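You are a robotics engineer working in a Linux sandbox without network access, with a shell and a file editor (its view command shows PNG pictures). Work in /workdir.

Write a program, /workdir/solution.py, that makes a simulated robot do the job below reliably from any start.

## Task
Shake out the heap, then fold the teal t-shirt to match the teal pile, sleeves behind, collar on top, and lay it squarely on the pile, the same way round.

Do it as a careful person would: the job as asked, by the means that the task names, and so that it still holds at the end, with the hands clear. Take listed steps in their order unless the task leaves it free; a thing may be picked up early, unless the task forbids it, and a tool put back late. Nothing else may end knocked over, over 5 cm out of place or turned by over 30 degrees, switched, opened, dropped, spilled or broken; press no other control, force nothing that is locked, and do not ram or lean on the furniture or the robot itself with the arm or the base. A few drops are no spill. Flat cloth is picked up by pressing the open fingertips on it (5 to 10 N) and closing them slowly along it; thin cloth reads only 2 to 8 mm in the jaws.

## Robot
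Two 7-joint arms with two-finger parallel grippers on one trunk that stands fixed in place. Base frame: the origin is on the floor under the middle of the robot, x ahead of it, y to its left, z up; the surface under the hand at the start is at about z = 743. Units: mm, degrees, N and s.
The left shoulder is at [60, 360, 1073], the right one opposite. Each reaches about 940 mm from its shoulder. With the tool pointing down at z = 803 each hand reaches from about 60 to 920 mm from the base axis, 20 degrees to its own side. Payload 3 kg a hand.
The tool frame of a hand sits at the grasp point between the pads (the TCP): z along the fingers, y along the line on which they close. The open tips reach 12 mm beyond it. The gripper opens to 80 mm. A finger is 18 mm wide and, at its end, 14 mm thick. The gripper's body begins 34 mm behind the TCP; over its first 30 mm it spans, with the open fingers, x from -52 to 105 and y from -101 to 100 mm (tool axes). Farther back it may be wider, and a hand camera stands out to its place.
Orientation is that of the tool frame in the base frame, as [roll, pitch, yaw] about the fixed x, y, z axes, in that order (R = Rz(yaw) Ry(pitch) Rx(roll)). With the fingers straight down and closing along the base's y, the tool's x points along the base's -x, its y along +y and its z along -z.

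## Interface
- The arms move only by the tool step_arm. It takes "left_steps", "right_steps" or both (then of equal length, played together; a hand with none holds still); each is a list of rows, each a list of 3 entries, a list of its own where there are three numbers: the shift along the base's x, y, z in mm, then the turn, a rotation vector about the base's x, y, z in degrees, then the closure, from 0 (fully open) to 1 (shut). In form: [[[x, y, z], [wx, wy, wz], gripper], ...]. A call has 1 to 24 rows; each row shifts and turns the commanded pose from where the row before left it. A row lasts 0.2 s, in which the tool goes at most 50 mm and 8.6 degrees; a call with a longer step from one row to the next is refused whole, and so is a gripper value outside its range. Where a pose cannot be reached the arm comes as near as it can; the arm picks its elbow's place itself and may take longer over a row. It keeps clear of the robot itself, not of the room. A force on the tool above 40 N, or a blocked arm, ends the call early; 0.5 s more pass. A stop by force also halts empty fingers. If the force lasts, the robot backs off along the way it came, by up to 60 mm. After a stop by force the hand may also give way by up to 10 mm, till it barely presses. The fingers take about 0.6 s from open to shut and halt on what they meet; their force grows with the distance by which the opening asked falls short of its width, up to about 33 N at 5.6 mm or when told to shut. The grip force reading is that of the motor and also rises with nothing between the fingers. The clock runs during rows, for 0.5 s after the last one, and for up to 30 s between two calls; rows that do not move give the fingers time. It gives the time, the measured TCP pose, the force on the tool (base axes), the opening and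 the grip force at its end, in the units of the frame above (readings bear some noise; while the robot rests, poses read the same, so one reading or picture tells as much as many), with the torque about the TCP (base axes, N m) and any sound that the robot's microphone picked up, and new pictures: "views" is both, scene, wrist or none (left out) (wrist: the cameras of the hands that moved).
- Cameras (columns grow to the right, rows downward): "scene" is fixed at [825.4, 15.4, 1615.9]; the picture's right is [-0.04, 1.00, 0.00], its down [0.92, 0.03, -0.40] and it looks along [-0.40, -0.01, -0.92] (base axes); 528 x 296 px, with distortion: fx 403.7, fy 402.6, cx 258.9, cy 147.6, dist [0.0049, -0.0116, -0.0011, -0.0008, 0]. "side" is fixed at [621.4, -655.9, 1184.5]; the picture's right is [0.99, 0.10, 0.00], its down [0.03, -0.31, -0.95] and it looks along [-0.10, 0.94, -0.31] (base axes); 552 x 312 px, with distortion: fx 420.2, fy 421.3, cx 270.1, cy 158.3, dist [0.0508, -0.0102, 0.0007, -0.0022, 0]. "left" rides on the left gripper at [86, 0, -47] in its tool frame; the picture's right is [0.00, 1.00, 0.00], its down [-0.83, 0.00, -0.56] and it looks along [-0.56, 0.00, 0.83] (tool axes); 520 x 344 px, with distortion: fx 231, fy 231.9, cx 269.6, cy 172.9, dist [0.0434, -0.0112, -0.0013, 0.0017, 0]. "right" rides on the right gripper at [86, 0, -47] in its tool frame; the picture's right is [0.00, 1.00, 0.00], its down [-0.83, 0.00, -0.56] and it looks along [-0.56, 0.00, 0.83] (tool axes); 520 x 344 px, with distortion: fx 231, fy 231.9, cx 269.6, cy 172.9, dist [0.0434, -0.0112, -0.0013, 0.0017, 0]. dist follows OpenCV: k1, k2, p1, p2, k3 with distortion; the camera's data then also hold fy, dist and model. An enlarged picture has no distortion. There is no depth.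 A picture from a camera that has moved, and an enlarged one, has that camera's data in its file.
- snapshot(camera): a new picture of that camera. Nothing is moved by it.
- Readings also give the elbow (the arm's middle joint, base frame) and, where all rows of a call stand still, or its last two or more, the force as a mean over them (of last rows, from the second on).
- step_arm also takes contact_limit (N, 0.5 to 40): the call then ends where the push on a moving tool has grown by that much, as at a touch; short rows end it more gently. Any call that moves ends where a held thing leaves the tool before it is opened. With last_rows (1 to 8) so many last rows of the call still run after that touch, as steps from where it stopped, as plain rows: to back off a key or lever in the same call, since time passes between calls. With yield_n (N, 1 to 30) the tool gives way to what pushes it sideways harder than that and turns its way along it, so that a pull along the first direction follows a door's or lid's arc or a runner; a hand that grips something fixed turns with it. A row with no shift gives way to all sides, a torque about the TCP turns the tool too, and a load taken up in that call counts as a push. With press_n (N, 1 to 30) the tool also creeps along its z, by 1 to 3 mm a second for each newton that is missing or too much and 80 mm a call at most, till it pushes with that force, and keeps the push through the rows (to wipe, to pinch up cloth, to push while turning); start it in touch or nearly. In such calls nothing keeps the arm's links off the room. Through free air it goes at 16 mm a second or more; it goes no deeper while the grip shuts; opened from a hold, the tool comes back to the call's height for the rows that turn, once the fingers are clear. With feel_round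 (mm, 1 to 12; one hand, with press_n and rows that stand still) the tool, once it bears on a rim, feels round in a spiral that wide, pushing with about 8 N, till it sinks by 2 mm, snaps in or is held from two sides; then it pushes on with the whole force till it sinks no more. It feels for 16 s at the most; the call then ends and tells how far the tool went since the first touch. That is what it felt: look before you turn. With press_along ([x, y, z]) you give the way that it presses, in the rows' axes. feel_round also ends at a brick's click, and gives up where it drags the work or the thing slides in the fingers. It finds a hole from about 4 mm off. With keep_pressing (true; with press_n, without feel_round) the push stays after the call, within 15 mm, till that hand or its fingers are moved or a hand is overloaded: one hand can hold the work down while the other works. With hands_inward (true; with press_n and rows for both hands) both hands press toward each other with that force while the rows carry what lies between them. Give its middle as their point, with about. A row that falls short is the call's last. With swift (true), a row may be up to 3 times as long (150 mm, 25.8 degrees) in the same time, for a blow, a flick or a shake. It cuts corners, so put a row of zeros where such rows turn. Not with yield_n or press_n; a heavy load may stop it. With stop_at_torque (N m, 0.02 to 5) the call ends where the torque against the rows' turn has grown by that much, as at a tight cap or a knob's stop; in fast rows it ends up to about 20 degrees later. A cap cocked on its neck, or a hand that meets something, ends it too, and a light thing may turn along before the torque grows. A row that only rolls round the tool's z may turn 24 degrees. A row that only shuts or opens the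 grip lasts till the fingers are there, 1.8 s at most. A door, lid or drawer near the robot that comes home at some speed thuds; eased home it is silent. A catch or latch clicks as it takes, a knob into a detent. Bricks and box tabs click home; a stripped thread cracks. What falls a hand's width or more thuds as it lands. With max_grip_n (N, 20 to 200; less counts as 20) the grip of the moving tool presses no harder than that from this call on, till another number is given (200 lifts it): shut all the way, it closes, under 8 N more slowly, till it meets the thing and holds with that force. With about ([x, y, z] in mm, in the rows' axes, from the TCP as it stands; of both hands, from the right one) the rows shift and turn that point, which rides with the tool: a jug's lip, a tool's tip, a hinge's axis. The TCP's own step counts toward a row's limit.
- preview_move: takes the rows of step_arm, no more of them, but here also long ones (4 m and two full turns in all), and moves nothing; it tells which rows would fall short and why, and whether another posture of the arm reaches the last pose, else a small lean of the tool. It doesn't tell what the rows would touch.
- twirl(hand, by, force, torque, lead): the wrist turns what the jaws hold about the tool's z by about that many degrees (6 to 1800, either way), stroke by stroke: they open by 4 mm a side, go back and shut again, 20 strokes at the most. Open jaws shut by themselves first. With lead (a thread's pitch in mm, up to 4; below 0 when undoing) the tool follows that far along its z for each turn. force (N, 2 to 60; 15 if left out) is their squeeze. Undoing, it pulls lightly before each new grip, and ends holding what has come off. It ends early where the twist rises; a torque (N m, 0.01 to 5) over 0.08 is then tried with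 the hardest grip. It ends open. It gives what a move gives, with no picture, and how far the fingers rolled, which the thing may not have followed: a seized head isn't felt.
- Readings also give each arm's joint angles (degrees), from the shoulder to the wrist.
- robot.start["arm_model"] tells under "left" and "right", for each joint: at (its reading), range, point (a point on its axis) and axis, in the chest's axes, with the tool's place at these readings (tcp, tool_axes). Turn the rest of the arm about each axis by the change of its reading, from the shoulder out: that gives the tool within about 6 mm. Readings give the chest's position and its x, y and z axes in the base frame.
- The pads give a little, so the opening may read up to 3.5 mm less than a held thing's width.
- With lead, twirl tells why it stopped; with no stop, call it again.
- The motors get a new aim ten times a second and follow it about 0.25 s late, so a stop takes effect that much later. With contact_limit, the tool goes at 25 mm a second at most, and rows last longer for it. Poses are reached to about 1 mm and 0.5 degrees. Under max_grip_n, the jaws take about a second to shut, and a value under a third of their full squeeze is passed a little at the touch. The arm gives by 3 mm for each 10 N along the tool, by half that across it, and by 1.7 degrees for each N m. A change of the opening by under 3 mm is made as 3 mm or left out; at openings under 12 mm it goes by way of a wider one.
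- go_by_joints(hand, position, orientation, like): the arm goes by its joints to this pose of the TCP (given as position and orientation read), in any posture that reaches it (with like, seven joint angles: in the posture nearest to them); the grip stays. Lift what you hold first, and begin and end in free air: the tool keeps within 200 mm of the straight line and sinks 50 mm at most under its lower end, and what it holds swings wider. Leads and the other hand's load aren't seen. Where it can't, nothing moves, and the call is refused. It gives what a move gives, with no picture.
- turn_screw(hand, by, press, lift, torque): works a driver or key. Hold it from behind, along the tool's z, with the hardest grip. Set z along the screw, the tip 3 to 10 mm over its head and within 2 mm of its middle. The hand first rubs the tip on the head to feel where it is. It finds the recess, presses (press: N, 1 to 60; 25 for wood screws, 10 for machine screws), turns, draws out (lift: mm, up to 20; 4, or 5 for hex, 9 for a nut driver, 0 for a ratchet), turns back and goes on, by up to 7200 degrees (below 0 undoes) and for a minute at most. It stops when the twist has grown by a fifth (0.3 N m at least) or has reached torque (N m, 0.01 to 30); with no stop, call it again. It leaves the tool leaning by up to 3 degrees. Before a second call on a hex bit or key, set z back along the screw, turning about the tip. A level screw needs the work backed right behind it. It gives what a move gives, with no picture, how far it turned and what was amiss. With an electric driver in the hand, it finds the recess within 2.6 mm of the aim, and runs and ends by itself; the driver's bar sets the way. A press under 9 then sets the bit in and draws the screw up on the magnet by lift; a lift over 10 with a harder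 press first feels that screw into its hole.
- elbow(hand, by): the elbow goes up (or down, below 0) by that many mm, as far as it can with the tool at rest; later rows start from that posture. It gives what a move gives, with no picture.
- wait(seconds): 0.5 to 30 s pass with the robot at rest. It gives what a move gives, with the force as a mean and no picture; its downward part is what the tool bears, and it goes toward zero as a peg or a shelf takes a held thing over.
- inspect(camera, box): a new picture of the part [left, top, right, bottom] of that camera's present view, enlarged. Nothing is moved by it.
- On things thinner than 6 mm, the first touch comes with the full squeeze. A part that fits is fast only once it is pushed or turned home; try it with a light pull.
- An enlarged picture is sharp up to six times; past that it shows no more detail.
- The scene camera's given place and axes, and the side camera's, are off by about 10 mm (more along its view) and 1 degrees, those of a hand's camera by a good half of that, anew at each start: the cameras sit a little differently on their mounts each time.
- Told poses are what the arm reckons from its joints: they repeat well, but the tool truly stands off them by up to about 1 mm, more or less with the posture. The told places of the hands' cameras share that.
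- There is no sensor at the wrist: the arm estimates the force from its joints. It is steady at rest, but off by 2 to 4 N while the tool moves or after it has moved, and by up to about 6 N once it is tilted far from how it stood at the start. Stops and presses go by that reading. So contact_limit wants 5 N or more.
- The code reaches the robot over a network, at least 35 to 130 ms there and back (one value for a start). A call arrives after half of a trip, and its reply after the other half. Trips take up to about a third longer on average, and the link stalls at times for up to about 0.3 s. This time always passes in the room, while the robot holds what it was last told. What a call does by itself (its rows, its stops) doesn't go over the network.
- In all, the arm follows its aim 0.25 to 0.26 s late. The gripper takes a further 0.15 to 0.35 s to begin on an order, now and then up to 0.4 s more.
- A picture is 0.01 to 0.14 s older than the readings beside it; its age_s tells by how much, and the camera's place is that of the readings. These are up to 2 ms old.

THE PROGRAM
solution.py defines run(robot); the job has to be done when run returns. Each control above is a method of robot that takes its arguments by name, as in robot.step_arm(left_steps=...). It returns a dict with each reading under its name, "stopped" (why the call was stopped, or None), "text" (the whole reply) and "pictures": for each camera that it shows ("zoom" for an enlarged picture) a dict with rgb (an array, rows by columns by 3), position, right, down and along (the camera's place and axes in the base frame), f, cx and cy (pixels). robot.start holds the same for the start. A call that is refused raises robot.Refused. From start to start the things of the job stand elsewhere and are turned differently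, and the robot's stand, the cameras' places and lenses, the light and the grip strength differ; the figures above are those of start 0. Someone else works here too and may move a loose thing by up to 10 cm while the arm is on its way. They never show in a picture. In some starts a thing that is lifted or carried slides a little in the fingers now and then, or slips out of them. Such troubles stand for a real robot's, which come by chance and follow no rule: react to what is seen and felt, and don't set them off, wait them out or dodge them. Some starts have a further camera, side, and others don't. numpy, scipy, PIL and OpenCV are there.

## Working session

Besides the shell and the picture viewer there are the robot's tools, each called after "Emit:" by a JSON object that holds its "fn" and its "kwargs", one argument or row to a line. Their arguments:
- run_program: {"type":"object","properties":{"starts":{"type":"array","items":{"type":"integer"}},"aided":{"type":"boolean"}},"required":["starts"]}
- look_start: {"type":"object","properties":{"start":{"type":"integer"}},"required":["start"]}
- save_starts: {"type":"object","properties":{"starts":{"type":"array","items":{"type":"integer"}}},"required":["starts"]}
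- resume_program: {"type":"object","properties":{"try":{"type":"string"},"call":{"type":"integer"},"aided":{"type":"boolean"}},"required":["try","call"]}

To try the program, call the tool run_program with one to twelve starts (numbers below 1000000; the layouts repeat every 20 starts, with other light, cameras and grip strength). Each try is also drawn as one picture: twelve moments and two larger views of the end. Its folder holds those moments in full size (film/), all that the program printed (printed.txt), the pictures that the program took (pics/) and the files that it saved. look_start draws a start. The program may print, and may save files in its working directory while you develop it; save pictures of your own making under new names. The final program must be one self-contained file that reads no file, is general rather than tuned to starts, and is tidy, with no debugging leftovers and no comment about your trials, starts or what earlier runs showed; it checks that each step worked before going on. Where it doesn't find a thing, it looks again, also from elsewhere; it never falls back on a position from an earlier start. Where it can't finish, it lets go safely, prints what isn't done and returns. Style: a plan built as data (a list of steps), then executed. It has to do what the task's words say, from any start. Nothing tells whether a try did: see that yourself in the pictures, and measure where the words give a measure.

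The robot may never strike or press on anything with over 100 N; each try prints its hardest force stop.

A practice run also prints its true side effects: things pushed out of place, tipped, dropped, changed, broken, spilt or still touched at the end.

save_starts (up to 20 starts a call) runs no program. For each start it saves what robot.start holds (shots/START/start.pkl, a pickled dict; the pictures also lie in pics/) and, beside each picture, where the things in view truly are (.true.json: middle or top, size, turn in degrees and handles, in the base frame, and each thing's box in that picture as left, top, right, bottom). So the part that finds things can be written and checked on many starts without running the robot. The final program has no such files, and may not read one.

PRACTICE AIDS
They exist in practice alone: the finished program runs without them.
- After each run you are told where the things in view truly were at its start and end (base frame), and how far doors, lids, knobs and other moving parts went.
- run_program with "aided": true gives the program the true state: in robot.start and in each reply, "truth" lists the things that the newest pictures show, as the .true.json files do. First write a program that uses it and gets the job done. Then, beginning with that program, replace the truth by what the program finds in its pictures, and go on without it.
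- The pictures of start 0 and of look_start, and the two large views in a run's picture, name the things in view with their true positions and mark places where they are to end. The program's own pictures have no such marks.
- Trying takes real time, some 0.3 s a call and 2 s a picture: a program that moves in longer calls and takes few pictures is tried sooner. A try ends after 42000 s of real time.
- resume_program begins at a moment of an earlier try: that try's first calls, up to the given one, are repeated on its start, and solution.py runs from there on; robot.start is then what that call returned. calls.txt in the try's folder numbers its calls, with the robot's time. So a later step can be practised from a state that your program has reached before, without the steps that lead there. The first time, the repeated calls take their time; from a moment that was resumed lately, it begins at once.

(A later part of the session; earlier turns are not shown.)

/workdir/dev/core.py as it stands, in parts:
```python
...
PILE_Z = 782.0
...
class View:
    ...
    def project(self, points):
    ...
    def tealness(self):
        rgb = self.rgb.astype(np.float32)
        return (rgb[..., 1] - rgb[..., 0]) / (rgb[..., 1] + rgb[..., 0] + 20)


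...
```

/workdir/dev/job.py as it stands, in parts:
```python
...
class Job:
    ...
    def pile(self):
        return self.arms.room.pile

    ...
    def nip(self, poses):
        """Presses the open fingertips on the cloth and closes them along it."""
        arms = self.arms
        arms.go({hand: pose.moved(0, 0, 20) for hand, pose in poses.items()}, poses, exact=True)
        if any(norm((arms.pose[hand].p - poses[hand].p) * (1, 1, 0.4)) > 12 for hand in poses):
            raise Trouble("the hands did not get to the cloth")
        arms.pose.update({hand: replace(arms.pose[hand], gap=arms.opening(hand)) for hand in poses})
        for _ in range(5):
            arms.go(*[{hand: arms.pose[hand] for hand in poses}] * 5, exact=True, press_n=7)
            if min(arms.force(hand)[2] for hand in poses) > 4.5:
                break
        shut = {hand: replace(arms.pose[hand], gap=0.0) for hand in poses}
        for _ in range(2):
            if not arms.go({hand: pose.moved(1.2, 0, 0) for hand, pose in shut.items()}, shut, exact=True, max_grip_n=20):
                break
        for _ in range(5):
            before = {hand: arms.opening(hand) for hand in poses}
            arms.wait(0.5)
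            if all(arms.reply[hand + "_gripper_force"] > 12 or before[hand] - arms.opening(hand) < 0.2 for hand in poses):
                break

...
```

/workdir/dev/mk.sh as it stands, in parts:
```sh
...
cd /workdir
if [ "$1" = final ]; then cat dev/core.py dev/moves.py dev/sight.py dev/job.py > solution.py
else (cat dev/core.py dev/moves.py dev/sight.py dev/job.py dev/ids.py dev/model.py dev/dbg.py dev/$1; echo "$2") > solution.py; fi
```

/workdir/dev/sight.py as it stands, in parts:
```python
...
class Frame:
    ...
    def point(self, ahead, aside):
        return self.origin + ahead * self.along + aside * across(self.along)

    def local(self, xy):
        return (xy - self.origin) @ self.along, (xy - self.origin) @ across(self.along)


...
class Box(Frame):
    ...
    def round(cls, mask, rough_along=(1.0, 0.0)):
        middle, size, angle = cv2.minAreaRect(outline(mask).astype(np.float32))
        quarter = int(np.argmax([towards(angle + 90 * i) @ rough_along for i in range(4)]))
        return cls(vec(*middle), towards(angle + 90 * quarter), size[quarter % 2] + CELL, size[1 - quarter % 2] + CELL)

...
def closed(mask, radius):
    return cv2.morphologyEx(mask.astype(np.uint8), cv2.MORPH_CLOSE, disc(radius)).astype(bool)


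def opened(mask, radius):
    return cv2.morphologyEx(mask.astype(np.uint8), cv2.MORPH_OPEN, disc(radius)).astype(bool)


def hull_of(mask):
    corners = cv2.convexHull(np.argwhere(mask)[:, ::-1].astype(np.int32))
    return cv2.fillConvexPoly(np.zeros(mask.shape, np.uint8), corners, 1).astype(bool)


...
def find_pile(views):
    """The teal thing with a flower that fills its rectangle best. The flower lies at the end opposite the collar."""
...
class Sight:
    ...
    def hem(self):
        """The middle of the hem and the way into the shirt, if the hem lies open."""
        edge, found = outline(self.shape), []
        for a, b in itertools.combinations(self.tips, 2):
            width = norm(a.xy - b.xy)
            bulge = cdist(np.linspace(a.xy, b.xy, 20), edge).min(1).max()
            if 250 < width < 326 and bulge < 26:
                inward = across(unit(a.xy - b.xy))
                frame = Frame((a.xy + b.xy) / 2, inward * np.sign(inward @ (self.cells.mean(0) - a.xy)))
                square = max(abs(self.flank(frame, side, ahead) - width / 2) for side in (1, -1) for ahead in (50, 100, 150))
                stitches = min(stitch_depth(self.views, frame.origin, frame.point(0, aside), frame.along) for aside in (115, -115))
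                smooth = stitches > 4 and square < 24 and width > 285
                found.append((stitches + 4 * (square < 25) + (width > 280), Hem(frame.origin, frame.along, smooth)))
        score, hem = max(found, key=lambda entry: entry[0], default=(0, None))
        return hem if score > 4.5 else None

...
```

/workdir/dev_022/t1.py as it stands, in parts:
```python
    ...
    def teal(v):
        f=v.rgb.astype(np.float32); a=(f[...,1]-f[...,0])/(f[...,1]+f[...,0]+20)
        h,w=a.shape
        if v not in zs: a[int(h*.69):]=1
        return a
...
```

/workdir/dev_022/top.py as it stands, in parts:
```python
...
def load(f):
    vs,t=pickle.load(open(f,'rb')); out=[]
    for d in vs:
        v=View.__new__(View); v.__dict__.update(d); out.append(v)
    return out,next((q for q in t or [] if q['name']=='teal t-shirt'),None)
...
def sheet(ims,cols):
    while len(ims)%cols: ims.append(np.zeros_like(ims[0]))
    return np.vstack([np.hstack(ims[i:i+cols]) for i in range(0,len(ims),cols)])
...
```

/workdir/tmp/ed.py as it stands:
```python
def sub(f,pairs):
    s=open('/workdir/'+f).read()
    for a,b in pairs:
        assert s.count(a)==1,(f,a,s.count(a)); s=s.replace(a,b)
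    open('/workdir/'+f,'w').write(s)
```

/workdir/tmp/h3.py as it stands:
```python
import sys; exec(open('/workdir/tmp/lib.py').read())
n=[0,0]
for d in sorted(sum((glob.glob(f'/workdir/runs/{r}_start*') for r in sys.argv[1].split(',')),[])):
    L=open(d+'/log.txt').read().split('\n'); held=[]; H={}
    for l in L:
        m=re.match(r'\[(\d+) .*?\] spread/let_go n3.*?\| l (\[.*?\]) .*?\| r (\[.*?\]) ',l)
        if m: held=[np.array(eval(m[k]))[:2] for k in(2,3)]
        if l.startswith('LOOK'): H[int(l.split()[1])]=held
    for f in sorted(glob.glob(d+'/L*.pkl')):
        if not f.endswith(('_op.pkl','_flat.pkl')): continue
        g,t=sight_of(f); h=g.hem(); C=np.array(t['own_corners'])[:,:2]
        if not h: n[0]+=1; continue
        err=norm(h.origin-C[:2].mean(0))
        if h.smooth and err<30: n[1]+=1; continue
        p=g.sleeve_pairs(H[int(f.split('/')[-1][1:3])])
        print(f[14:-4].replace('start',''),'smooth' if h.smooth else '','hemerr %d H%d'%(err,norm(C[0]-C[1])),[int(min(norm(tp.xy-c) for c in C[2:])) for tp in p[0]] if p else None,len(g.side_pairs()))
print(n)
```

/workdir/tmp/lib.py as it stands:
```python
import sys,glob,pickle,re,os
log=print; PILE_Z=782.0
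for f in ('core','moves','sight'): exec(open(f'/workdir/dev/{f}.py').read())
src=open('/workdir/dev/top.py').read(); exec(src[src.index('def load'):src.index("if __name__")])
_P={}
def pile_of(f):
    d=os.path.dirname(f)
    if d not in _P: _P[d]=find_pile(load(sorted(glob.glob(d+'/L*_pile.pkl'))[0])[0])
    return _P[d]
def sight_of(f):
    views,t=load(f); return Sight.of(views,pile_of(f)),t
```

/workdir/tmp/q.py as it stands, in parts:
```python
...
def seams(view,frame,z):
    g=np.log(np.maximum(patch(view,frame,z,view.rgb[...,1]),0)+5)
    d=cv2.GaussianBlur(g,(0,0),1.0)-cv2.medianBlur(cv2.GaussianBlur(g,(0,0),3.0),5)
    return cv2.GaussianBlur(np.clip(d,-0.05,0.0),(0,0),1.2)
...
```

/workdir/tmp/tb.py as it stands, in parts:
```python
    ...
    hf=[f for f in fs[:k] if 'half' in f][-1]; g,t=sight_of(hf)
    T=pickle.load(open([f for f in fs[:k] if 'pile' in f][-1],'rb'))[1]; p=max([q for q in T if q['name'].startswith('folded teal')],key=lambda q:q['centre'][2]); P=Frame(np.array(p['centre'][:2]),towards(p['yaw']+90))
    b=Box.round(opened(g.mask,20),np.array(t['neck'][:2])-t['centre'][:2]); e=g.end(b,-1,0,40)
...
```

```bash
cd /workdir; python3 - <<'E'
import sys; sys.path.insert(0,'tmp')
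from ed import sub
sub('dev/sight.py',[("smooth = stitches > 4 and square < 24 and width > 285","smooth = square < 24 and width > 285")])
E
python3 tmp/h3.py 023,024,029 | tr '\n' ';' | sed 's/_flat  hemerr/f/g; s/_op  hemerr/o/g'; echo; cat tmp/q.py
```

```text
023_35/L03o 205 H244 None 0;023_35/L04f 0 H287 [20, 18] 2;024_40/L13o 20 H243 None 0;024_40/L14f 14 H256 [65, 58] 2;024_46/L12o 1 H272 None 0;024_46/L14f 8 H255 None 1;024_48/L12o 8 H272 None 0;024_54/L06o 9 H312 None 0;024_54/L13o 12 H296 None 0;024_55/L08_op smooth hemerr 42 H292 None 0;024_58/L06f 8 H277 None 2;029_65/L04o 7 H252 [15, 19] 2;029_69/L05o 5 H306 None 0;029_72/L04o 7 H248 [10, 57] 2;029_72/L06o 5 H239 [197, 10] 0;029_75/L04o 15 H236 [7, 30] 2;029_75/L09o 22 H231 None 0;[48, 150];
import sys; exec(open('/workdir/tmp/lib.py').read())
def patch(view,frame,z,image):
    a,b=np.meshgrid(np.arange(170.,-171,-1),np.arange(150.,-151,-1),indexing='ij')
    xy=frame.origin+a[...,None]*frame.along+b[...,None]*across(frame.along)
    px=view.project(np.dstack([xy,np.full(a.shape,z)])).astype(np.float32)
    return cv2.remap(image.astype(np.float32),px[...,0],px[...,1],cv2.INTER_CUBIC)
def seams(view,frame,z):
    g=np.log(np.maximum(patch(view,frame,z,view.rgb[...,1]),0)+5)
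    d=cv2.GaussianBlur(g,(0,0),1.0)-cv2.medianBlur(cv2.GaussianBlur(g,(0,0),3.0),5)
    return cv2.GaussianBlur(np.clip(d,-0.05,0.0),(0,0),1.2)
ims=[]
for s in sys.argv[2].split(','):
  fs=sorted(glob.glob(f'/workdir/runs/{sys.argv[1]}_start{s}/L*.pkl'))
  for i,f in enumerate(fs):
    if 'pile' in f: pv=load(f)[0][0]; pile=find_pile([pv]) or pile
    if not f.endswith('end.pkl'): continue
    vs,t=load(f)
    if vs[0].place[1]<200: continue
    A=seams(pv,pile,779.); B=seams(vs[0],pile,792.)
    T=A[170-78:170-22,150-58:150+59]; R=cv2.matchTemplate(B,T,cv2.TM_CCOEFF_NORMED); j=np.unravel_index(R.argmax(),R.shape)
    ya=GRID[yellow_map([pv],780.)&pile.covers(GRID)]; yb=GRID[yellow_map(vs[:1],800.)&pile.covers(GRID,30)]
    print(s,f[-11:-4],'collar',92-j[0],92-j[1],'%.2f'%R.max(),'true neck',np.round(pile.local(np.array(t['neck'][:2]))),'daisy',np.round(pile.local(ya.mean(0))),len(ya),np.round(pile.local(yb.mean(0))),len(yb))
    if len(ims)<10: ims+= [np.dstack([np.clip(255+5000*X,0,255).astype(np.uint8)]*3) for X in ((A,B) if s=='1' else (B,))]
cv2.imwrite('/workdir/v/t.png',sheet(ims[:10],5))
```

```bash
cd /workdir; cat > tmp/q2.py <<'E'
import sys; exec(open('/workdir/tmp/lib.py').read())
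exec(open('/workdir/tmp/chk.py').read())
ims=[]
for d in sorted(sum((glob.glob(f'/workdir/runs/{r}_start*') for r in sys.argv[1].split(',')),[])):
  fs=sorted(glob.glob(d+'/L*.pkl')); pile=None
  for i,f in enumerate(fs):
    if 'pile' in f: pv=load(f)[0][0]; pile=find_pile([pv]) or pile
    if not f.endswith('end.pkl') or pile is None: continue
    vs,t=load(f)
    if vs[0].place[1]<200: continue
    T=pickle.load(open(f,'rb'))[1]; ps=[q for q in T if q['name'].startswith('folded teal')]
    a,b=Top(pv,pile,PILE_Z-2),Top(vs[0],pile,PILE_Z+18)
    name=f[14:-8].replace('start','')
    txt=report(a,b)
    C=np.array([pile.local(np.array(c[:2])) for c in t['corners']])
    print(name,txt,'| N',np.round(pile.local(np.array(t['neck'][:2]))).astype(int),np.round([C[:,0].min(),C[:,0].max(),C[:,1].min(),C[:,1].max()]).astype(int))
    im=np.clip(b.rgb,0,255).astype(np.uint8); im=(255*(im/255)**0.8).astype(np.uint8); im[b.marks]=(255,0,0); cv2.rectangle(im,(150-94,170-114),(150+94,170+114),(255,255,0),1)
    im=np.ascontiguousarray(im[25:-25,25:-25]); cv2.putText(im,name,(3,12),0,0.42,(255,255,255),1); ims.append(cv2.resize(im,None,fx=.9,fy=.9,interpolation=cv2.INTER_AREA))
cv2.imwrite('/workdir/v/t.png',sheet(ims,7)[...,::-1])
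E
cat > tmp/chk.py <<'E'
class Top:
    AHEAD, ASIDE = np.meshgrid(np.arange(170.0, -171, -1), np.arange(150.0, -151, -1), indexing="ij")
    def __init__(self, view, pile, z):
        xy = pile.point(self.AHEAD[..., None], self.ASIDE[..., None])
        pixels = view.project(np.dstack([xy, np.full(self.AHEAD.shape, z)])).astype(np.float32)
        self.rgb, teal = (cv2.remap(image.astype(np.float32), pixels[..., 0], pixels[..., 1], cv2.INTER_CUBIC) for image in (view.rgb, view.tealness()))
        level = np.median(teal[110:140, 120:180])
        self.teal = teal > 0.5 * level
        labels = ndimage.label(opened(ndimage.binary_fill_holes(closed(self.teal, 24)), 6))[0]
        self.body = labels == labels[170, 150]
        self.flower = opened(~self.teal & self.body,6)
        warm = self.rgb[..., :2].min(-1)
        self.heart = opened(((warm - self.rgb[..., 2]) / (warm + self.rgb[..., 2] + 20) > 0.33) & self.body, 8)
        shade = np.log(np.maximum(self.rgb[..., 1], 0) + 5)
        self.seams = cv2.GaussianBlur(np.clip(cv2.GaussianBlur(shade, (0, 0), 1.0) - cv2.GaussianBlur(shade, (0, 0), 3.0), -0.05, 0), (0, 0), 1.2)
        slope = ndimage.gaussian_gradient_magnitude(shade, 1.8)
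        plain = ndimage.binary_erosion(self.teal & self.body, iterations=7) & (abs(self.ASIDE) < 72) & (abs(self.AHEAD + 35) < 62)
        self.marks = plain & (slope > 0.018)
        self.slope=slope[plain]
def report(a,b):
    R=cv2.matchTemplate(b.seams,a.seams[170-78:170-22,150-58:150+59],cv2.TM_CCOEFF_NORMED); j=np.unravel_index(R.argmax(),R.shape)
    ext=lambda t:np.round([t.AHEAD[t.body].min(),t.AHEAD[t.body].max(),t.ASIDE[t.body].min(),t.ASIDE[t.body].max()]).astype(int)
    c=lambda t:np.array([t.AHEAD[t.heart].mean(),t.ASIDE[t.heart].mean()]) if t.heart.any() else np.zeros(2)
    return 'col %d,%d %.2f'%(92-j[0],92-j[1],R.max())+' daisy %s h%.2f f%.2f/%d'%(np.round(c(b)-c(a)).astype(int),b.heart.sum()/a.heart.sum(),b.flower.sum()/a.flower.sum(),a.flower.sum())+' ext %s pile %s marks %d/%d'%(ext(b),ext(a),b.marks.sum(),a.marks.sum())
E
python3 tmp/q2.py 023,024,029 | sed 's/  */ /g; s/\[ /[/g'
```

```text
023_20/L09 col -133,-1 0.37 daisy [-37 -2] hinf finf/0 ext [-136 101 -86 93] pile [-104 105 -87 87] marks 333/0 | N [88 -10] [-134 88 -84 93]
023_23/L09 col 6,-25 0.36 daisy [-49 -8] hinf finf/0 ext [-119 97 -101 84] pile [-103 102 -86 86] marks 2738/30 | N [86 -25] [-116 97 -99 83]
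023_24/L09 col 20,-46 0.45 daisy [-36 -24] hinf finf/0 ext [-127 113 -98 82] pile [-105 105 -87 88] marks 934/0 | N [109 -47] [-111 93 -83 83]
023_26/L09 col -146,-2 0.40 daisy [-52 -1] hinf finf/0 ext [-122 98 -95 83] pile [-106 105 -88 88] marks 2019/0 | N [94 -18] [-109 91 -86 78]
023_29/L09 col 0,-9 0.37 daisy [-56 -6] hinf finf/0 ext [-148 99 -92 105] pile [-105 106 -89 88] marks 578/0 | N [95 -18] [-144 88 -77 108]
023_35/L10 col -181,-3 0.44 daisy [-88 -4] hinf finf/0 ext [-148 98 -84 92] pile [-106 105 -88 88] marks 5750/2 | N [52 -6] [-144 49 -77 76]
023_36/L09 col 3,-21 0.46 daisy [-49 -12] hinf finf/0 ext [-117 98 -91 86] pile [-105 105 -88 88] marks 1814/2 | N [88 -19] [-109 93 -94 78]
023_39/L09 col 19,-15 0.46 daisy [-39 -13] hinf finf/0 ext [-125 119 -98 91] pile [-107 106 -88 88] marks 3079/0 | N [113 -11] [-120 102 -72 93]
024_41/L12 col 4,13 0.55 daisy [-53 9] hinf finf/0 ext [-115 98 -84 100] pile [-105 105 -88 88] marks 205/9 | N [86 9] [-110 97 -76 94]
024_44/L12 col -162,-4 0.48 daisy [0 0] hnan finf/0 ext [-116 98 -91 100] pile [-105 106 -89 88] marks 622/0 | N [87 -2] [-108 94 -84 77]
024_49/L12 col -23,18 0.39 daisy [-80 5] hinf finf/0 ext [-139 99 -84 95] pile [-105 106 -88 88] marks 2134/0 | N [57 13] [-135 59 -78 91]
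029_60/L10 col 13,1 0.51 daisy [-45 4] hinf finf/0 ext [-111 113 -93 93] pile [-105 104 -86 87] marks 640/0 | N [100 -2] [-107 99 -96 94]
029_62/L10 col -5,15 0.58 daisy [-61 6] hinf finf/0 ext [-133 111 -111 110] pile [-107 107 -89 89] marks 404/0 | N [100 11] [-124 83 -105 99]
029_63/L13 col -150,6 0.46 daisy [-51 5] hinf finf/0 ext [-123 98 -104 101] pile [-106 106 -88 89] marks 28/0 | N [93 1] [-118 101 -97 96]
029_65/L11 col 13,10 0.49 daisy [-36 4] hinf finf/0 ext [-120 109 -98 105] pile [-104 106 -86 87] marks 630/0 | N [112 -9] [-119 102 -89 101]
029_69/L11 col 6,8 0.55 daisy [-52 1] hinf finf/0 ext [-126 111 -87 110] pile [-105 105 -87 87] marks 238/0 | N [108 4] [-112 103 -86 119]
029_72/L14 col 2,-6 0.46 daisy [-54 4] hinf finf/0 ext [-124 109 -94 102] pile [-106 106 -89 89] marks 98/2 | N [94 -5] [-122 93 -93 96]
029_73/L12 col 6,1 0.60 daisy [-52 -2] hinf finf/0 ext [-130 102 -94 96] pile [-106 105 -88 88] marks 464/4 | N [98 -4] [-121 92 -96 93]
029_77/L12 col 9,-5 0.52 daisy [-47 1] hinf finf/0 ext [-121 108 -90 103] pile [-105 105 -87 88] marks 80/0 | N [104 -13] [-114 99 -91 105]
029_78/L10 col 3,-1 0.49 daisy [-53 -1] hinf finf/0 ext [-125 111 -100 113] pile [-105 106 -88 88] marks 345/1 | N [105 -2] [-122 90 -101 108]<string>:24: RuntimeWarning: divide by zero encountered in scalar divide
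<string>:24: RuntimeWarning: invalid value encountered in scalar divide
```

View /workdir/v/t.png

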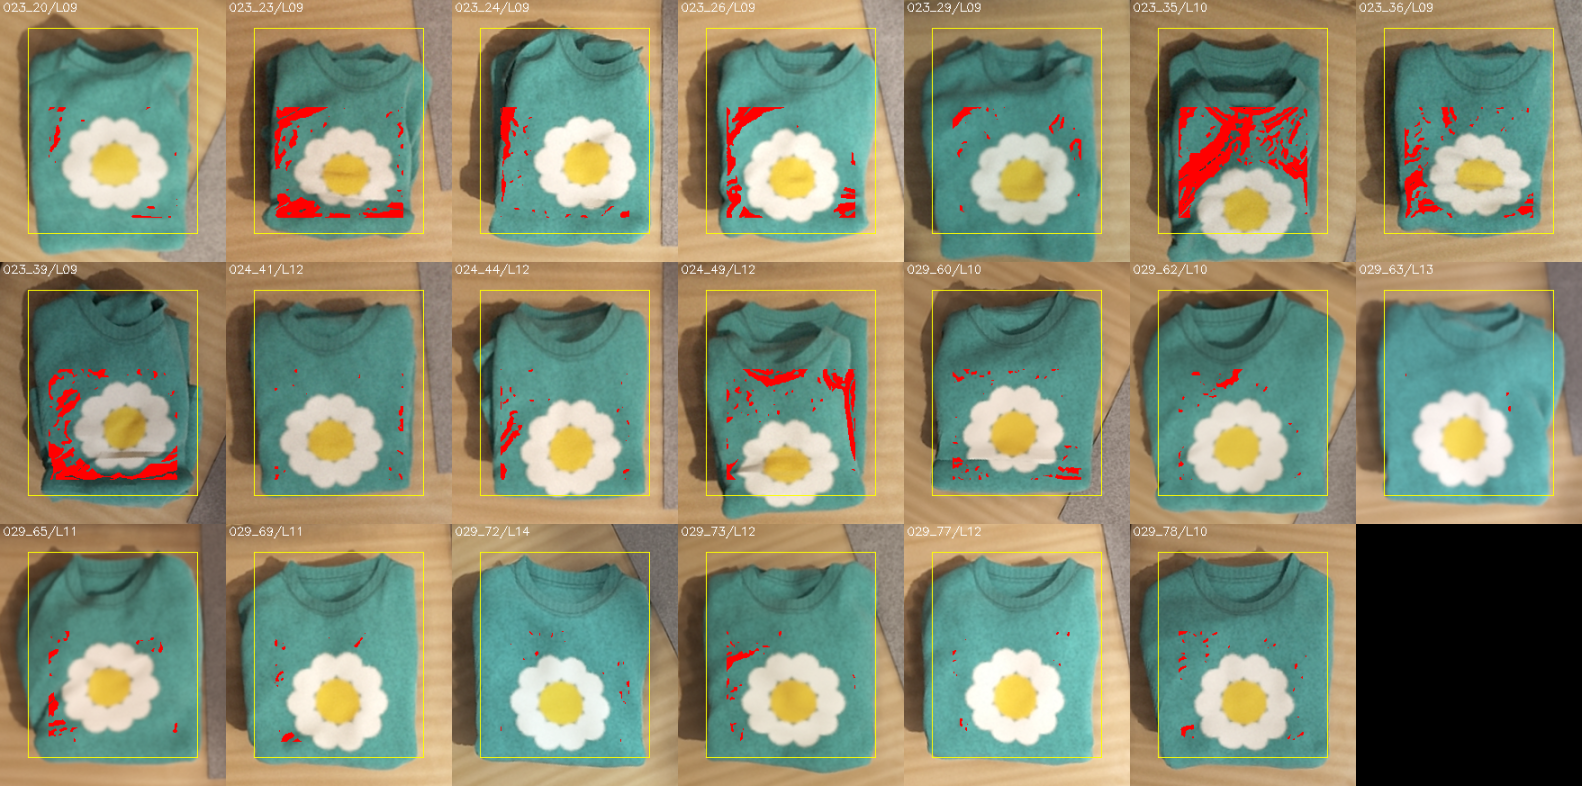

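```bash
cd /workdir; cat tmp/tr2.py | head -30; for s in 60 62 65 77; do echo == $s; awk '/^VAR/{f=1} f' runs/029_start$s/log.txt | grep 'nip/wait\|land\|let_go\|POSE\|FAR' | sed 's/ E\[[^]]*\]//g; s/max_grip_n//; s/ c[0-9.]* / /' | cut -c1-200 | tail -9; done; ls runs/029_start60/pics | tail -22 | tr '\n' ' '
```

```text
"""transfer trace: hands, and the shirt's points in the frame of the two hands (ahead=chest side, aside=left, z below hands)"""
import sys; exec(open('/workdir/tmp/lib.py').read())
for s in sys.argv[2].split(','):
    L=open(f'/workdir/runs/{sys.argv[1]}_start{s}/log.txt').read().split('\n'); on=False
    pile=pile_of(f'/workdir/runs/{sys.argv[1]}_start{s}/x')
    print('==',s)
    for i,l in enumerate(L):
        if l.startswith('VAR'): on=True; print(l)
        if l.startswith('STEP'): on=False
        if not on: continue
        if l.startswith('trouble'): print(l[:7+6],l[l.index('] [')+2:])
        m=re.match(r'\[(\d+) .*?\] (\S+) n(\d+).*?\| l (\[.*?\]) F(\[.*?\]) o(\S+) .*?\| r (\[.*?\]) F(\[.*?\]) o(\S+) E\[.*?\](.*)',l)
        if not m or not re.search('lay_on_pile$|let_go',m[2]) and not (m[2].endswith('nip') and 'nip' not in ''.join(L[i+1:i+5])): continue
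        a,b=np.array(eval(m[4])),np.array(eval(m[7])); mid=(a+b)/2; u=unit((a-b)[:2]); fr=Frame(mid[:2],-across(u))
        T=next((x for x in L[i+1:i+4] if x.strip().startswith('T ')),None)
        pts=eval(T.strip()[2:T.strip().index(' open')]) if T else []
        print(m[1],m[2][-6:],'%d,%d,%d'%(*pile.local(mid[:2]),mid[2]),'ln%d'%(heading(u)-90-heading(pile.along)),'sp%d'%norm(a-b),m[6],m[9],' '.join('%s(%d,%d,%d)'%(n,*fr.local(np.array(p[:2])),p[2]-mid[2]) for n,p in zip(['H1','H2','S1','S2','N'],pts) if n[0]!='S'),m[10][:60])
== 60
[142  3458s  231.2] lay_on_pile/land n8 swift  | l [577, 391, 1035.7] F[-0.4, -0.7, -0.7] o7.1/17 | r [639, 257, 1034.6] F[-3.4, 2.4, 1.5] o6.0/37 
      POSE [(-65, [19.0, 11.0], [-15.0, 67.0]), (114, [-23.0, -28.0], [-14.0, -80.0])]
[144  3506s  232.8] lay_on_pile/land n4 swift  | l [578, 391, 1035.3] F[0.7, -2.3, -1.9] o7.1/17 | r [640, 257, 1034.3] F[-0.6, 3.4, 0.5] o6.0/37 
      POSE [(-65, [19.0, 11.0], [-15.0, 67.0]), (115, [-22.0, -28.0], [-14.0, -81.0])]
[146  3560s  234.9] lay_on_pile/land n6 swift  | l [637, 418, 954.3] F[0.7, 2.3, 0.0] o7.1/18 | r [701, 285, 954.3] F[-0.7, 1.7, -0.4] o5.9/37 
[147  3648s  237.4] lay_on_pile/land n5 swift  | l [515, 370, 814.9] F[-0.1, 0.4, 1.3] o7.3/18 | r [579, 236, 813.3] F[-1.7, 1.9, 0.8] o5.6/37 
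      POSE [(-65, [3.0, 11.0], [-81.0, 74.0]), (115, [10.0, -20.0], [-79.0, -74.0])]
[149  3828s  244.2] land/let_go n3  | l [483, 354, 856.5] F[-1.3, 0.1, -0.2] o30.2/0 | r [546, 222, 856.0] F[-0.5, 0.7, -1.7] o29.5/0 
[150  3831s  246.0] land/let_go n2 swift | l [482, 354, 919.3] F[0.6, -0.5, -0.4] o30.2/0 | r [546, 222, 920.2] F[-0.2, -0.4, -0.3] o29.5/0 
== 62
      POSE [(-65, [-5.0, 11.0], [-191.0, -255.0]), (115, [9.0, -20.0], [-191.0, -403.0])]
[135  3598s  207.4] lay_on_pile/land n8 swift  | l [647, 372, 1036.8] F[-0.5, 0.5, -1.5] o8.0/40 | r [708, 237, 1035.2] F[1.2, -1.8, 1.5] o6.5/23 
      POSE [(-65, [3.0, 11.0], [36.0, 72.0]), (115, [-23.0, -36.0], [35.0, -76.0])]
[137  3653s  209.3] lay_on_pile/land n3 swift  | l [647, 370, 1036.8] F[-1.0, 0.3, -1.0] o8.0/41 | r [709, 236, 1036.8] F[0.7, 1.4, 1.0] o6.5/23 
      POSE [(-65, [3.0, 11.0], [35.0, 72.0]), (115, [-23.0, -36.0], [35.0, -76.0])]
[139  3741s  212.0] lay_on_pile/land n10 swift  | l [538, 323, 815.2] F[1.6, 1.1, 1.8] o8.0/41 | r [600, 188, 814.8] F[1.6, 2.4, 2.8] o6.5/23 
      POSE [(-65, [3.0, 11.0], [-84.0, 74.0]), (115, [9.0, -20.0], [-84.0, -74.0])]
[141  3906s  218.8] land/let_go n3  | l [505, 307, 856.8] F[-1.7, -0.9, -0.6] o30.0/0 | r [568, 172, 856.2] F[2.5, 0.5, 0.5] o30.5/0 
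[142  3909s  219.6] land/let_go n1 swift | l [505, 307, 919.4] F[-2.5, -0.7, -1.4] o30.0/0 | r [567, 172, 919.4] F[-0.3, 1.3, -0.5] o30.5/0 
== 65
[160  4022s  268.5] lay_on_pile/land n7 swift  | l [708, 353, 1036.3] F[-0.8, 0.3, 1.0] o8.0/16 | r [704, 206, 1036.5] F[1.9, 3.3, -1.5] o7.2/14 
      POSE [(-92, [0.0, 12.0], [48.0, 73.0]), (88, [-17.0, -38.0], [48.0, -75.0])]
[162  4113s  270.5] land/untwist n0 hand like | l [708, 353, 1036.2] F[0.6, 0.8, 0.7] o8.0/16 | r [704, 206, 1036.3] F[1.6, 2.4, -2.3] o7.2/14 
[163  4157s  271.7] lay_on_pile/land n3 swift  | l [708, 353, 1036.6] F[-0.3, 1.2, 0.4] o8.0/15 | r [704, 206, 1036.2] F[1.6, 2.4, -2.3] o7.2/14 
      POSE [(-92, [0.0, 12.0], [48.0, 73.0]), (88, [-17.0, -38.0], [48.0, -75.0])]
[165  4244s  274.5] lay_on_pile/land n9 swift  | l [576, 359, 814.8] F[1.2, -0.9, 2.4] o8.0/16 | r [573, 211, 814.3] F[3.0, 1.2, -1.8] o7.4/14 
      POSE [(-92, [0.0, 12.0], [-85.0, 74.0]), (88, [-1.0, -22.0], [-84.0, -74.0])]
[167  4399s  281.4] land/let_go n3  | l [542, 360, 857.3] F[-0.6, 0.6, 0.9] o30.0/0 | r [537, 212, 857.1] F[3.8, 1.4, -0.8] o30.4/0 
[168  4403s  283.2] land/let_go n1 swift | l [540, 360, 919.5] F[0.0, -0.9, 0.4] o30.0/0 | r [537, 212, 919.7] F[1.7, 0.2, 0.1] o30.4/0 
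== 77
      POSE [(79, [2.0, 20.0], [72.0, -357.0]), (79, [-4.0, -22.0], [72.0, -504.0])]
[174  4330s  295.2] lay_on_pile/land n8 swift  | l [681, 420, 1032.2] F[1.3, 0.2, -2.3] o7.3/15 | r [654, 276, 1031.2] F[-1.2, -2.6, 0.7] o5.9/30 
      POSE [(79, [2.0, 12.0], [48.0, 72.0]), (79, [-12.0, -38.0], [48.0, -75.0])]
[176  4361s  296.4] lay_on_pile/land n3 swift  | l [682, 421, 1032.5] F[1.0, -0.8, -1.2] o7.3/15 | r [654, 276, 1032.4] F[-2.2, -0.2, 0.3] o5.9/30 
      POSE [(79, [2.0, 12.0], [48.0, 73.0]), (79, [-12.0, -38.0], [48.0, -74.0])]
[178  4435s  299.1] lay_on_pile/land n9 swift  | l [554, 446, 813.4] F[3.5, 1.6, 1.7] o7.4/15 | r [526, 303, 814.7] F[0.1, -0.8, 2.5] o5.8/30 
      POSE [(79, [10.0, 4.0], [-82.0, 74.0]), (79, [12.0, -38.0], [-82.0, -73.0])]
[180  4477s  301.5] land/let_go n3  | l [520, 453, 856.2] F[1.9, 1.7, 0.7] o30.4/0 | r [491, 309, 857.1] F[-2.3, -1.3, 2.3] o29.8/0 
[181  4480s  303.1] land/let_go n1 swift | l [518, 454, 919.2] F[1.6, 0.8, 0.7] o30.4/0 | r [492, 308, 919.3] F[-2.1, -0.5, 3.1] o29.8/0 
158_left.json 158_left.png 159_left.json 159_left.png 159_right.json 159_right.png 159_scene.json 159_scene.png 160_left.json 160_left.png 160_right.json 160_right.png 160_scene.json 160_scene.png 161_right.json 161_right.png 162_left.json 162_left.png 162_right.json 162_right.png 162_scene.json 162_scene.png 
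```

```bash
cd /workdir; cat > tmp/chk.py <<'E'
class PileTop:
    """What lies uppermost on the pile, seen from above in the pile's frame, a pixel to the millimetre."""
    AHEAD, ASIDE = np.mgrid[-170:171, -150:151]

    def __init__(self, view, pile, z):
        xy = pile.point(self.AHEAD[..., None], self.ASIDE[..., None])
        pixels = view.project(np.dstack([xy, np.full(self.AHEAD.shape, z)])).astype(np.float32)
        self.rgb=cv2.remap(view.rgb,pixels[..., 0], pixels[..., 1], cv2.INTER_LINEAR)
        teal, green = (cv2.remap(image.astype(np.float32), pixels[..., 0], pixels[..., 1], cv2.INTER_LINEAR)
                       for image in (view.tealness(), view.rgb[..., 1]))
        self.teal = opened(teal > 0.5 * np.median(teal[self.within(20, 60, 60)]), 4)
        self.shade = np.log(green + 5)

    def within(self, start, end, half_width):
        return (self.AHEAD > start) & (self.AHEAD < end) & (abs(self.ASIDE) < half_width)

    def extents(self):
        return [(f(a[self.teal])) for a in (self.AHEAD, self.ASIDE) for f in (np.min,np.max)]

    def flower(self):
        labels=ndimage.label(opened(hull_of(self.teal) & ~self.teal, 16))[0]
        return labels == 1 + np.argmax(np.bincount(labels.ravel(), minlength=2)[1:])

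    def wrinkles(self,s=2.4,t=0.015):
        plain = ndimage.binary_erosion(self.teal, iterations=8) & self.within(-100, 27, 72)
        self.marks=plain & (ndimage.gaussian_gradient_magnitude(self.shade, s) > t)
        return self.marks.sum()

    def seams(self):
        fine = ndimage.gaussian_filter(self.shade, 1.0) - ndimage.gaussian_filter(self.shade, 3.0)
        return ndimage.gaussian_filter(np.clip(fine, -0.05, 0), 1.2)

def report(a,b):
    R=cv2.matchTemplate(b.seams()[170-8:170+108,150-98:150+99],a.seams()[170+22:170+78,150-58:150+59],cv2.TM_CCOEFF_NORMED); j=np.unravel_index(R.argmax(),R.shape)
    c=lambda t:np.array([t.AHEAD[t.flower()].mean(),t.ASIDE[t.flower()].mean()])
    sz=lambda t:'%dx%d'%(np.ptp(t.AHEAD[t.flower()]),np.ptp(t.ASIDE[t.flower()]))
    w=[b.wrinkles(*p) for p in((1.8,0.025),(3.0,0.012),(2.4,0.015))]
    return 'col %d,%d %.2f'%(j[0]-30,j[1]-40,R.max())+' daisy %s %s f%.2f/%d %s'%(np.round(c(b)).astype(int),np.round(c(a)).astype(int),b.flower().sum()/a.flower().sum(),a.flower().sum(),sz(b))+' ext %s marks %s'%(np.array(b.extents()),np.array(w))
E
sed -i 's/Top(pv,pile,PILE_Z-2),Top(vs/PileTop(pv,pile,PILE_Z-2),PileTop(vs/; s/im\[25:-25,25:-25\]/im[25:-25,25:-25][::-1,::-1]/' tmp/q2.py
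python3 tmp/q2.py 023,024,029 | sed 's/  */ /g; s/\[ /[/g'
```

```text
023_20/L09 col 30,-21 0.30 daisy [-37 -2] [-57 -1] f1.07/8582 105x118 ext [-136 100 -86 93] marks [70 743 454] | N [88 -10] [-134 88 -84 93]
023_23/L09 col 5,-26 0.36 daisy [-42 -8] [-57 -1] f0.93/8276 91x115 ext [-119 96 -101 84] marks [1970 3441 3049] | N [86 -25] [-116 97 -99 83]
023_24/L09 col 19,-40 0.27 daisy [-36 -23] [-57 0] f1.07/8362 105x114 ext [-126 113 -98 82] marks [506 1071 864] | N [109 -47] [-111 93 -83 83]
023_26/L09 col 11,-32 0.36 daisy [-51 -1] [-58 0] f0.98/8593 105x106 ext [-122 98 -95 83] marks [1306 2511 2207] | N [94 -18] [-109 91 -86 78]
023_29/L09 col 0,-9 0.40 daisy [-54 -7] [-58 -1] f1.03/8673 103x115 ext [-148 98 -92 105] marks [188 710 567] | N [95 -18] [-144 88 -77 108]
023_35/L10 col -28,2 0.31 daisy [-89 -3] [-59 0] f0.93/8632 97x110 ext [-148 98 -84 92] marks [3983 6787 5965] | N [52 -6] [-144 49 -77 76]
023_36/L09 col 3,-21 0.50 daisy [-49 -10] [-58 0] f0.91/8456 93x112 ext [-116 97 -91 86] marks [839 2343 1802] | N [88 -19] [-109 93 -94 78]
023_39/L09 col 19,-15 0.49 daisy [-37 -13] [-59 1] f0.96/8618 98x114 ext [-124 118 -98 91] marks [2190 3956 3460] | N [113 -11] [-120 102 -72 93]
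024_41/L12 col 4,13 0.58 daisy [-53 8] [-57 -1] f1.04/8696 106x115 ext [-114 98 -84 100] marks [8 284 191] | N [86 9] [-110 97 -76 94]
024_44/L12 col -2,-5 0.38 daisy [-63 -6] [-57 -2] f1.07/8649 110x112 ext [-117 98 -91 100] marks [206 868 641] | N [87 -2] [-108 94 -84 77]
024_49/L12 col -23,18 0.40 daisy [-79 3] [-58 0] f0.93/8766 99x111 ext [-139 99 -84 95] marks [1285 2615 2222] | N [57 13] [-135 59 -78 91]
029_60/L10 col 13,1 0.52 daisy [-41 3] [-58 1] f1.00/8325 98x112 ext [-111 113 -93 93] marks [139 951 615] | N [100 -2] [-107 99 -96 94]
029_62/L10 col -5,15 0.60 daisy [-60 5] [-59 0] f1.01/8848 106x112 ext [-132 111 -110 110] marks [116 780 474] | N [100 11] [-124 83 -105 99]
029_63/L13 col -1,-10 0.33 daisy [-52 7] [-58 0] f1.04/8853 108x112 ext [-123 97 -104 100] marks [0 60 27] | N [93 1] [-118 101 -97 96]
029_65/L11 col 13,10 0.49 daisy [-37 3] [-57 2] f0.99/8628 101x110 ext [-120 109 -97 104] marks [191 1184 772] | N [112 -9] [-119 102 -89 101]
029_69/L11 col 5,8 0.57 daisy [-52 1] [-58 1] f1.11/8487 111x113 ext [-126 111 -86 110] marks [120 390 300] | N [108 4] [-112 103 -86 119]
029_72/L14 col 2,-6 0.49 daisy [-55 5] [-59 -1] f1.04/8518 107x111 ext [-123 108 -94 101] marks [0 67 38] | N [94 -5] [-122 93 -93 96]
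029_73/L12 col 6,1 0.61 daisy [-50 -3] [-58 0] f1.08/8569 106x116 ext [-130 102 -94 95] marks [103 651 444] | N [98 -4] [-121 92 -96 93]
029_77/L12 col 9,-5 0.54 daisy [-47 2] [-58 0] f1.06/8465 109x111 ext [-121 108 -90 103] marks [0 60 26] | N [104 -13] [-114 99 -91 105]
029_78/L10 col 3,-1 0.51 daisy [-53 -1] [-58 0] f1.06/8549 108x111 ext [-125 111 -99 113] marks [36 370 241] | N [105 -2] [-122 90 -101 108]
```

```bash
cd /workdir; python3 tmp/sf.py 029 60,69,77,63,72,65,62,78 1.9 | cut -c1-200
```

```text
(no output)
```

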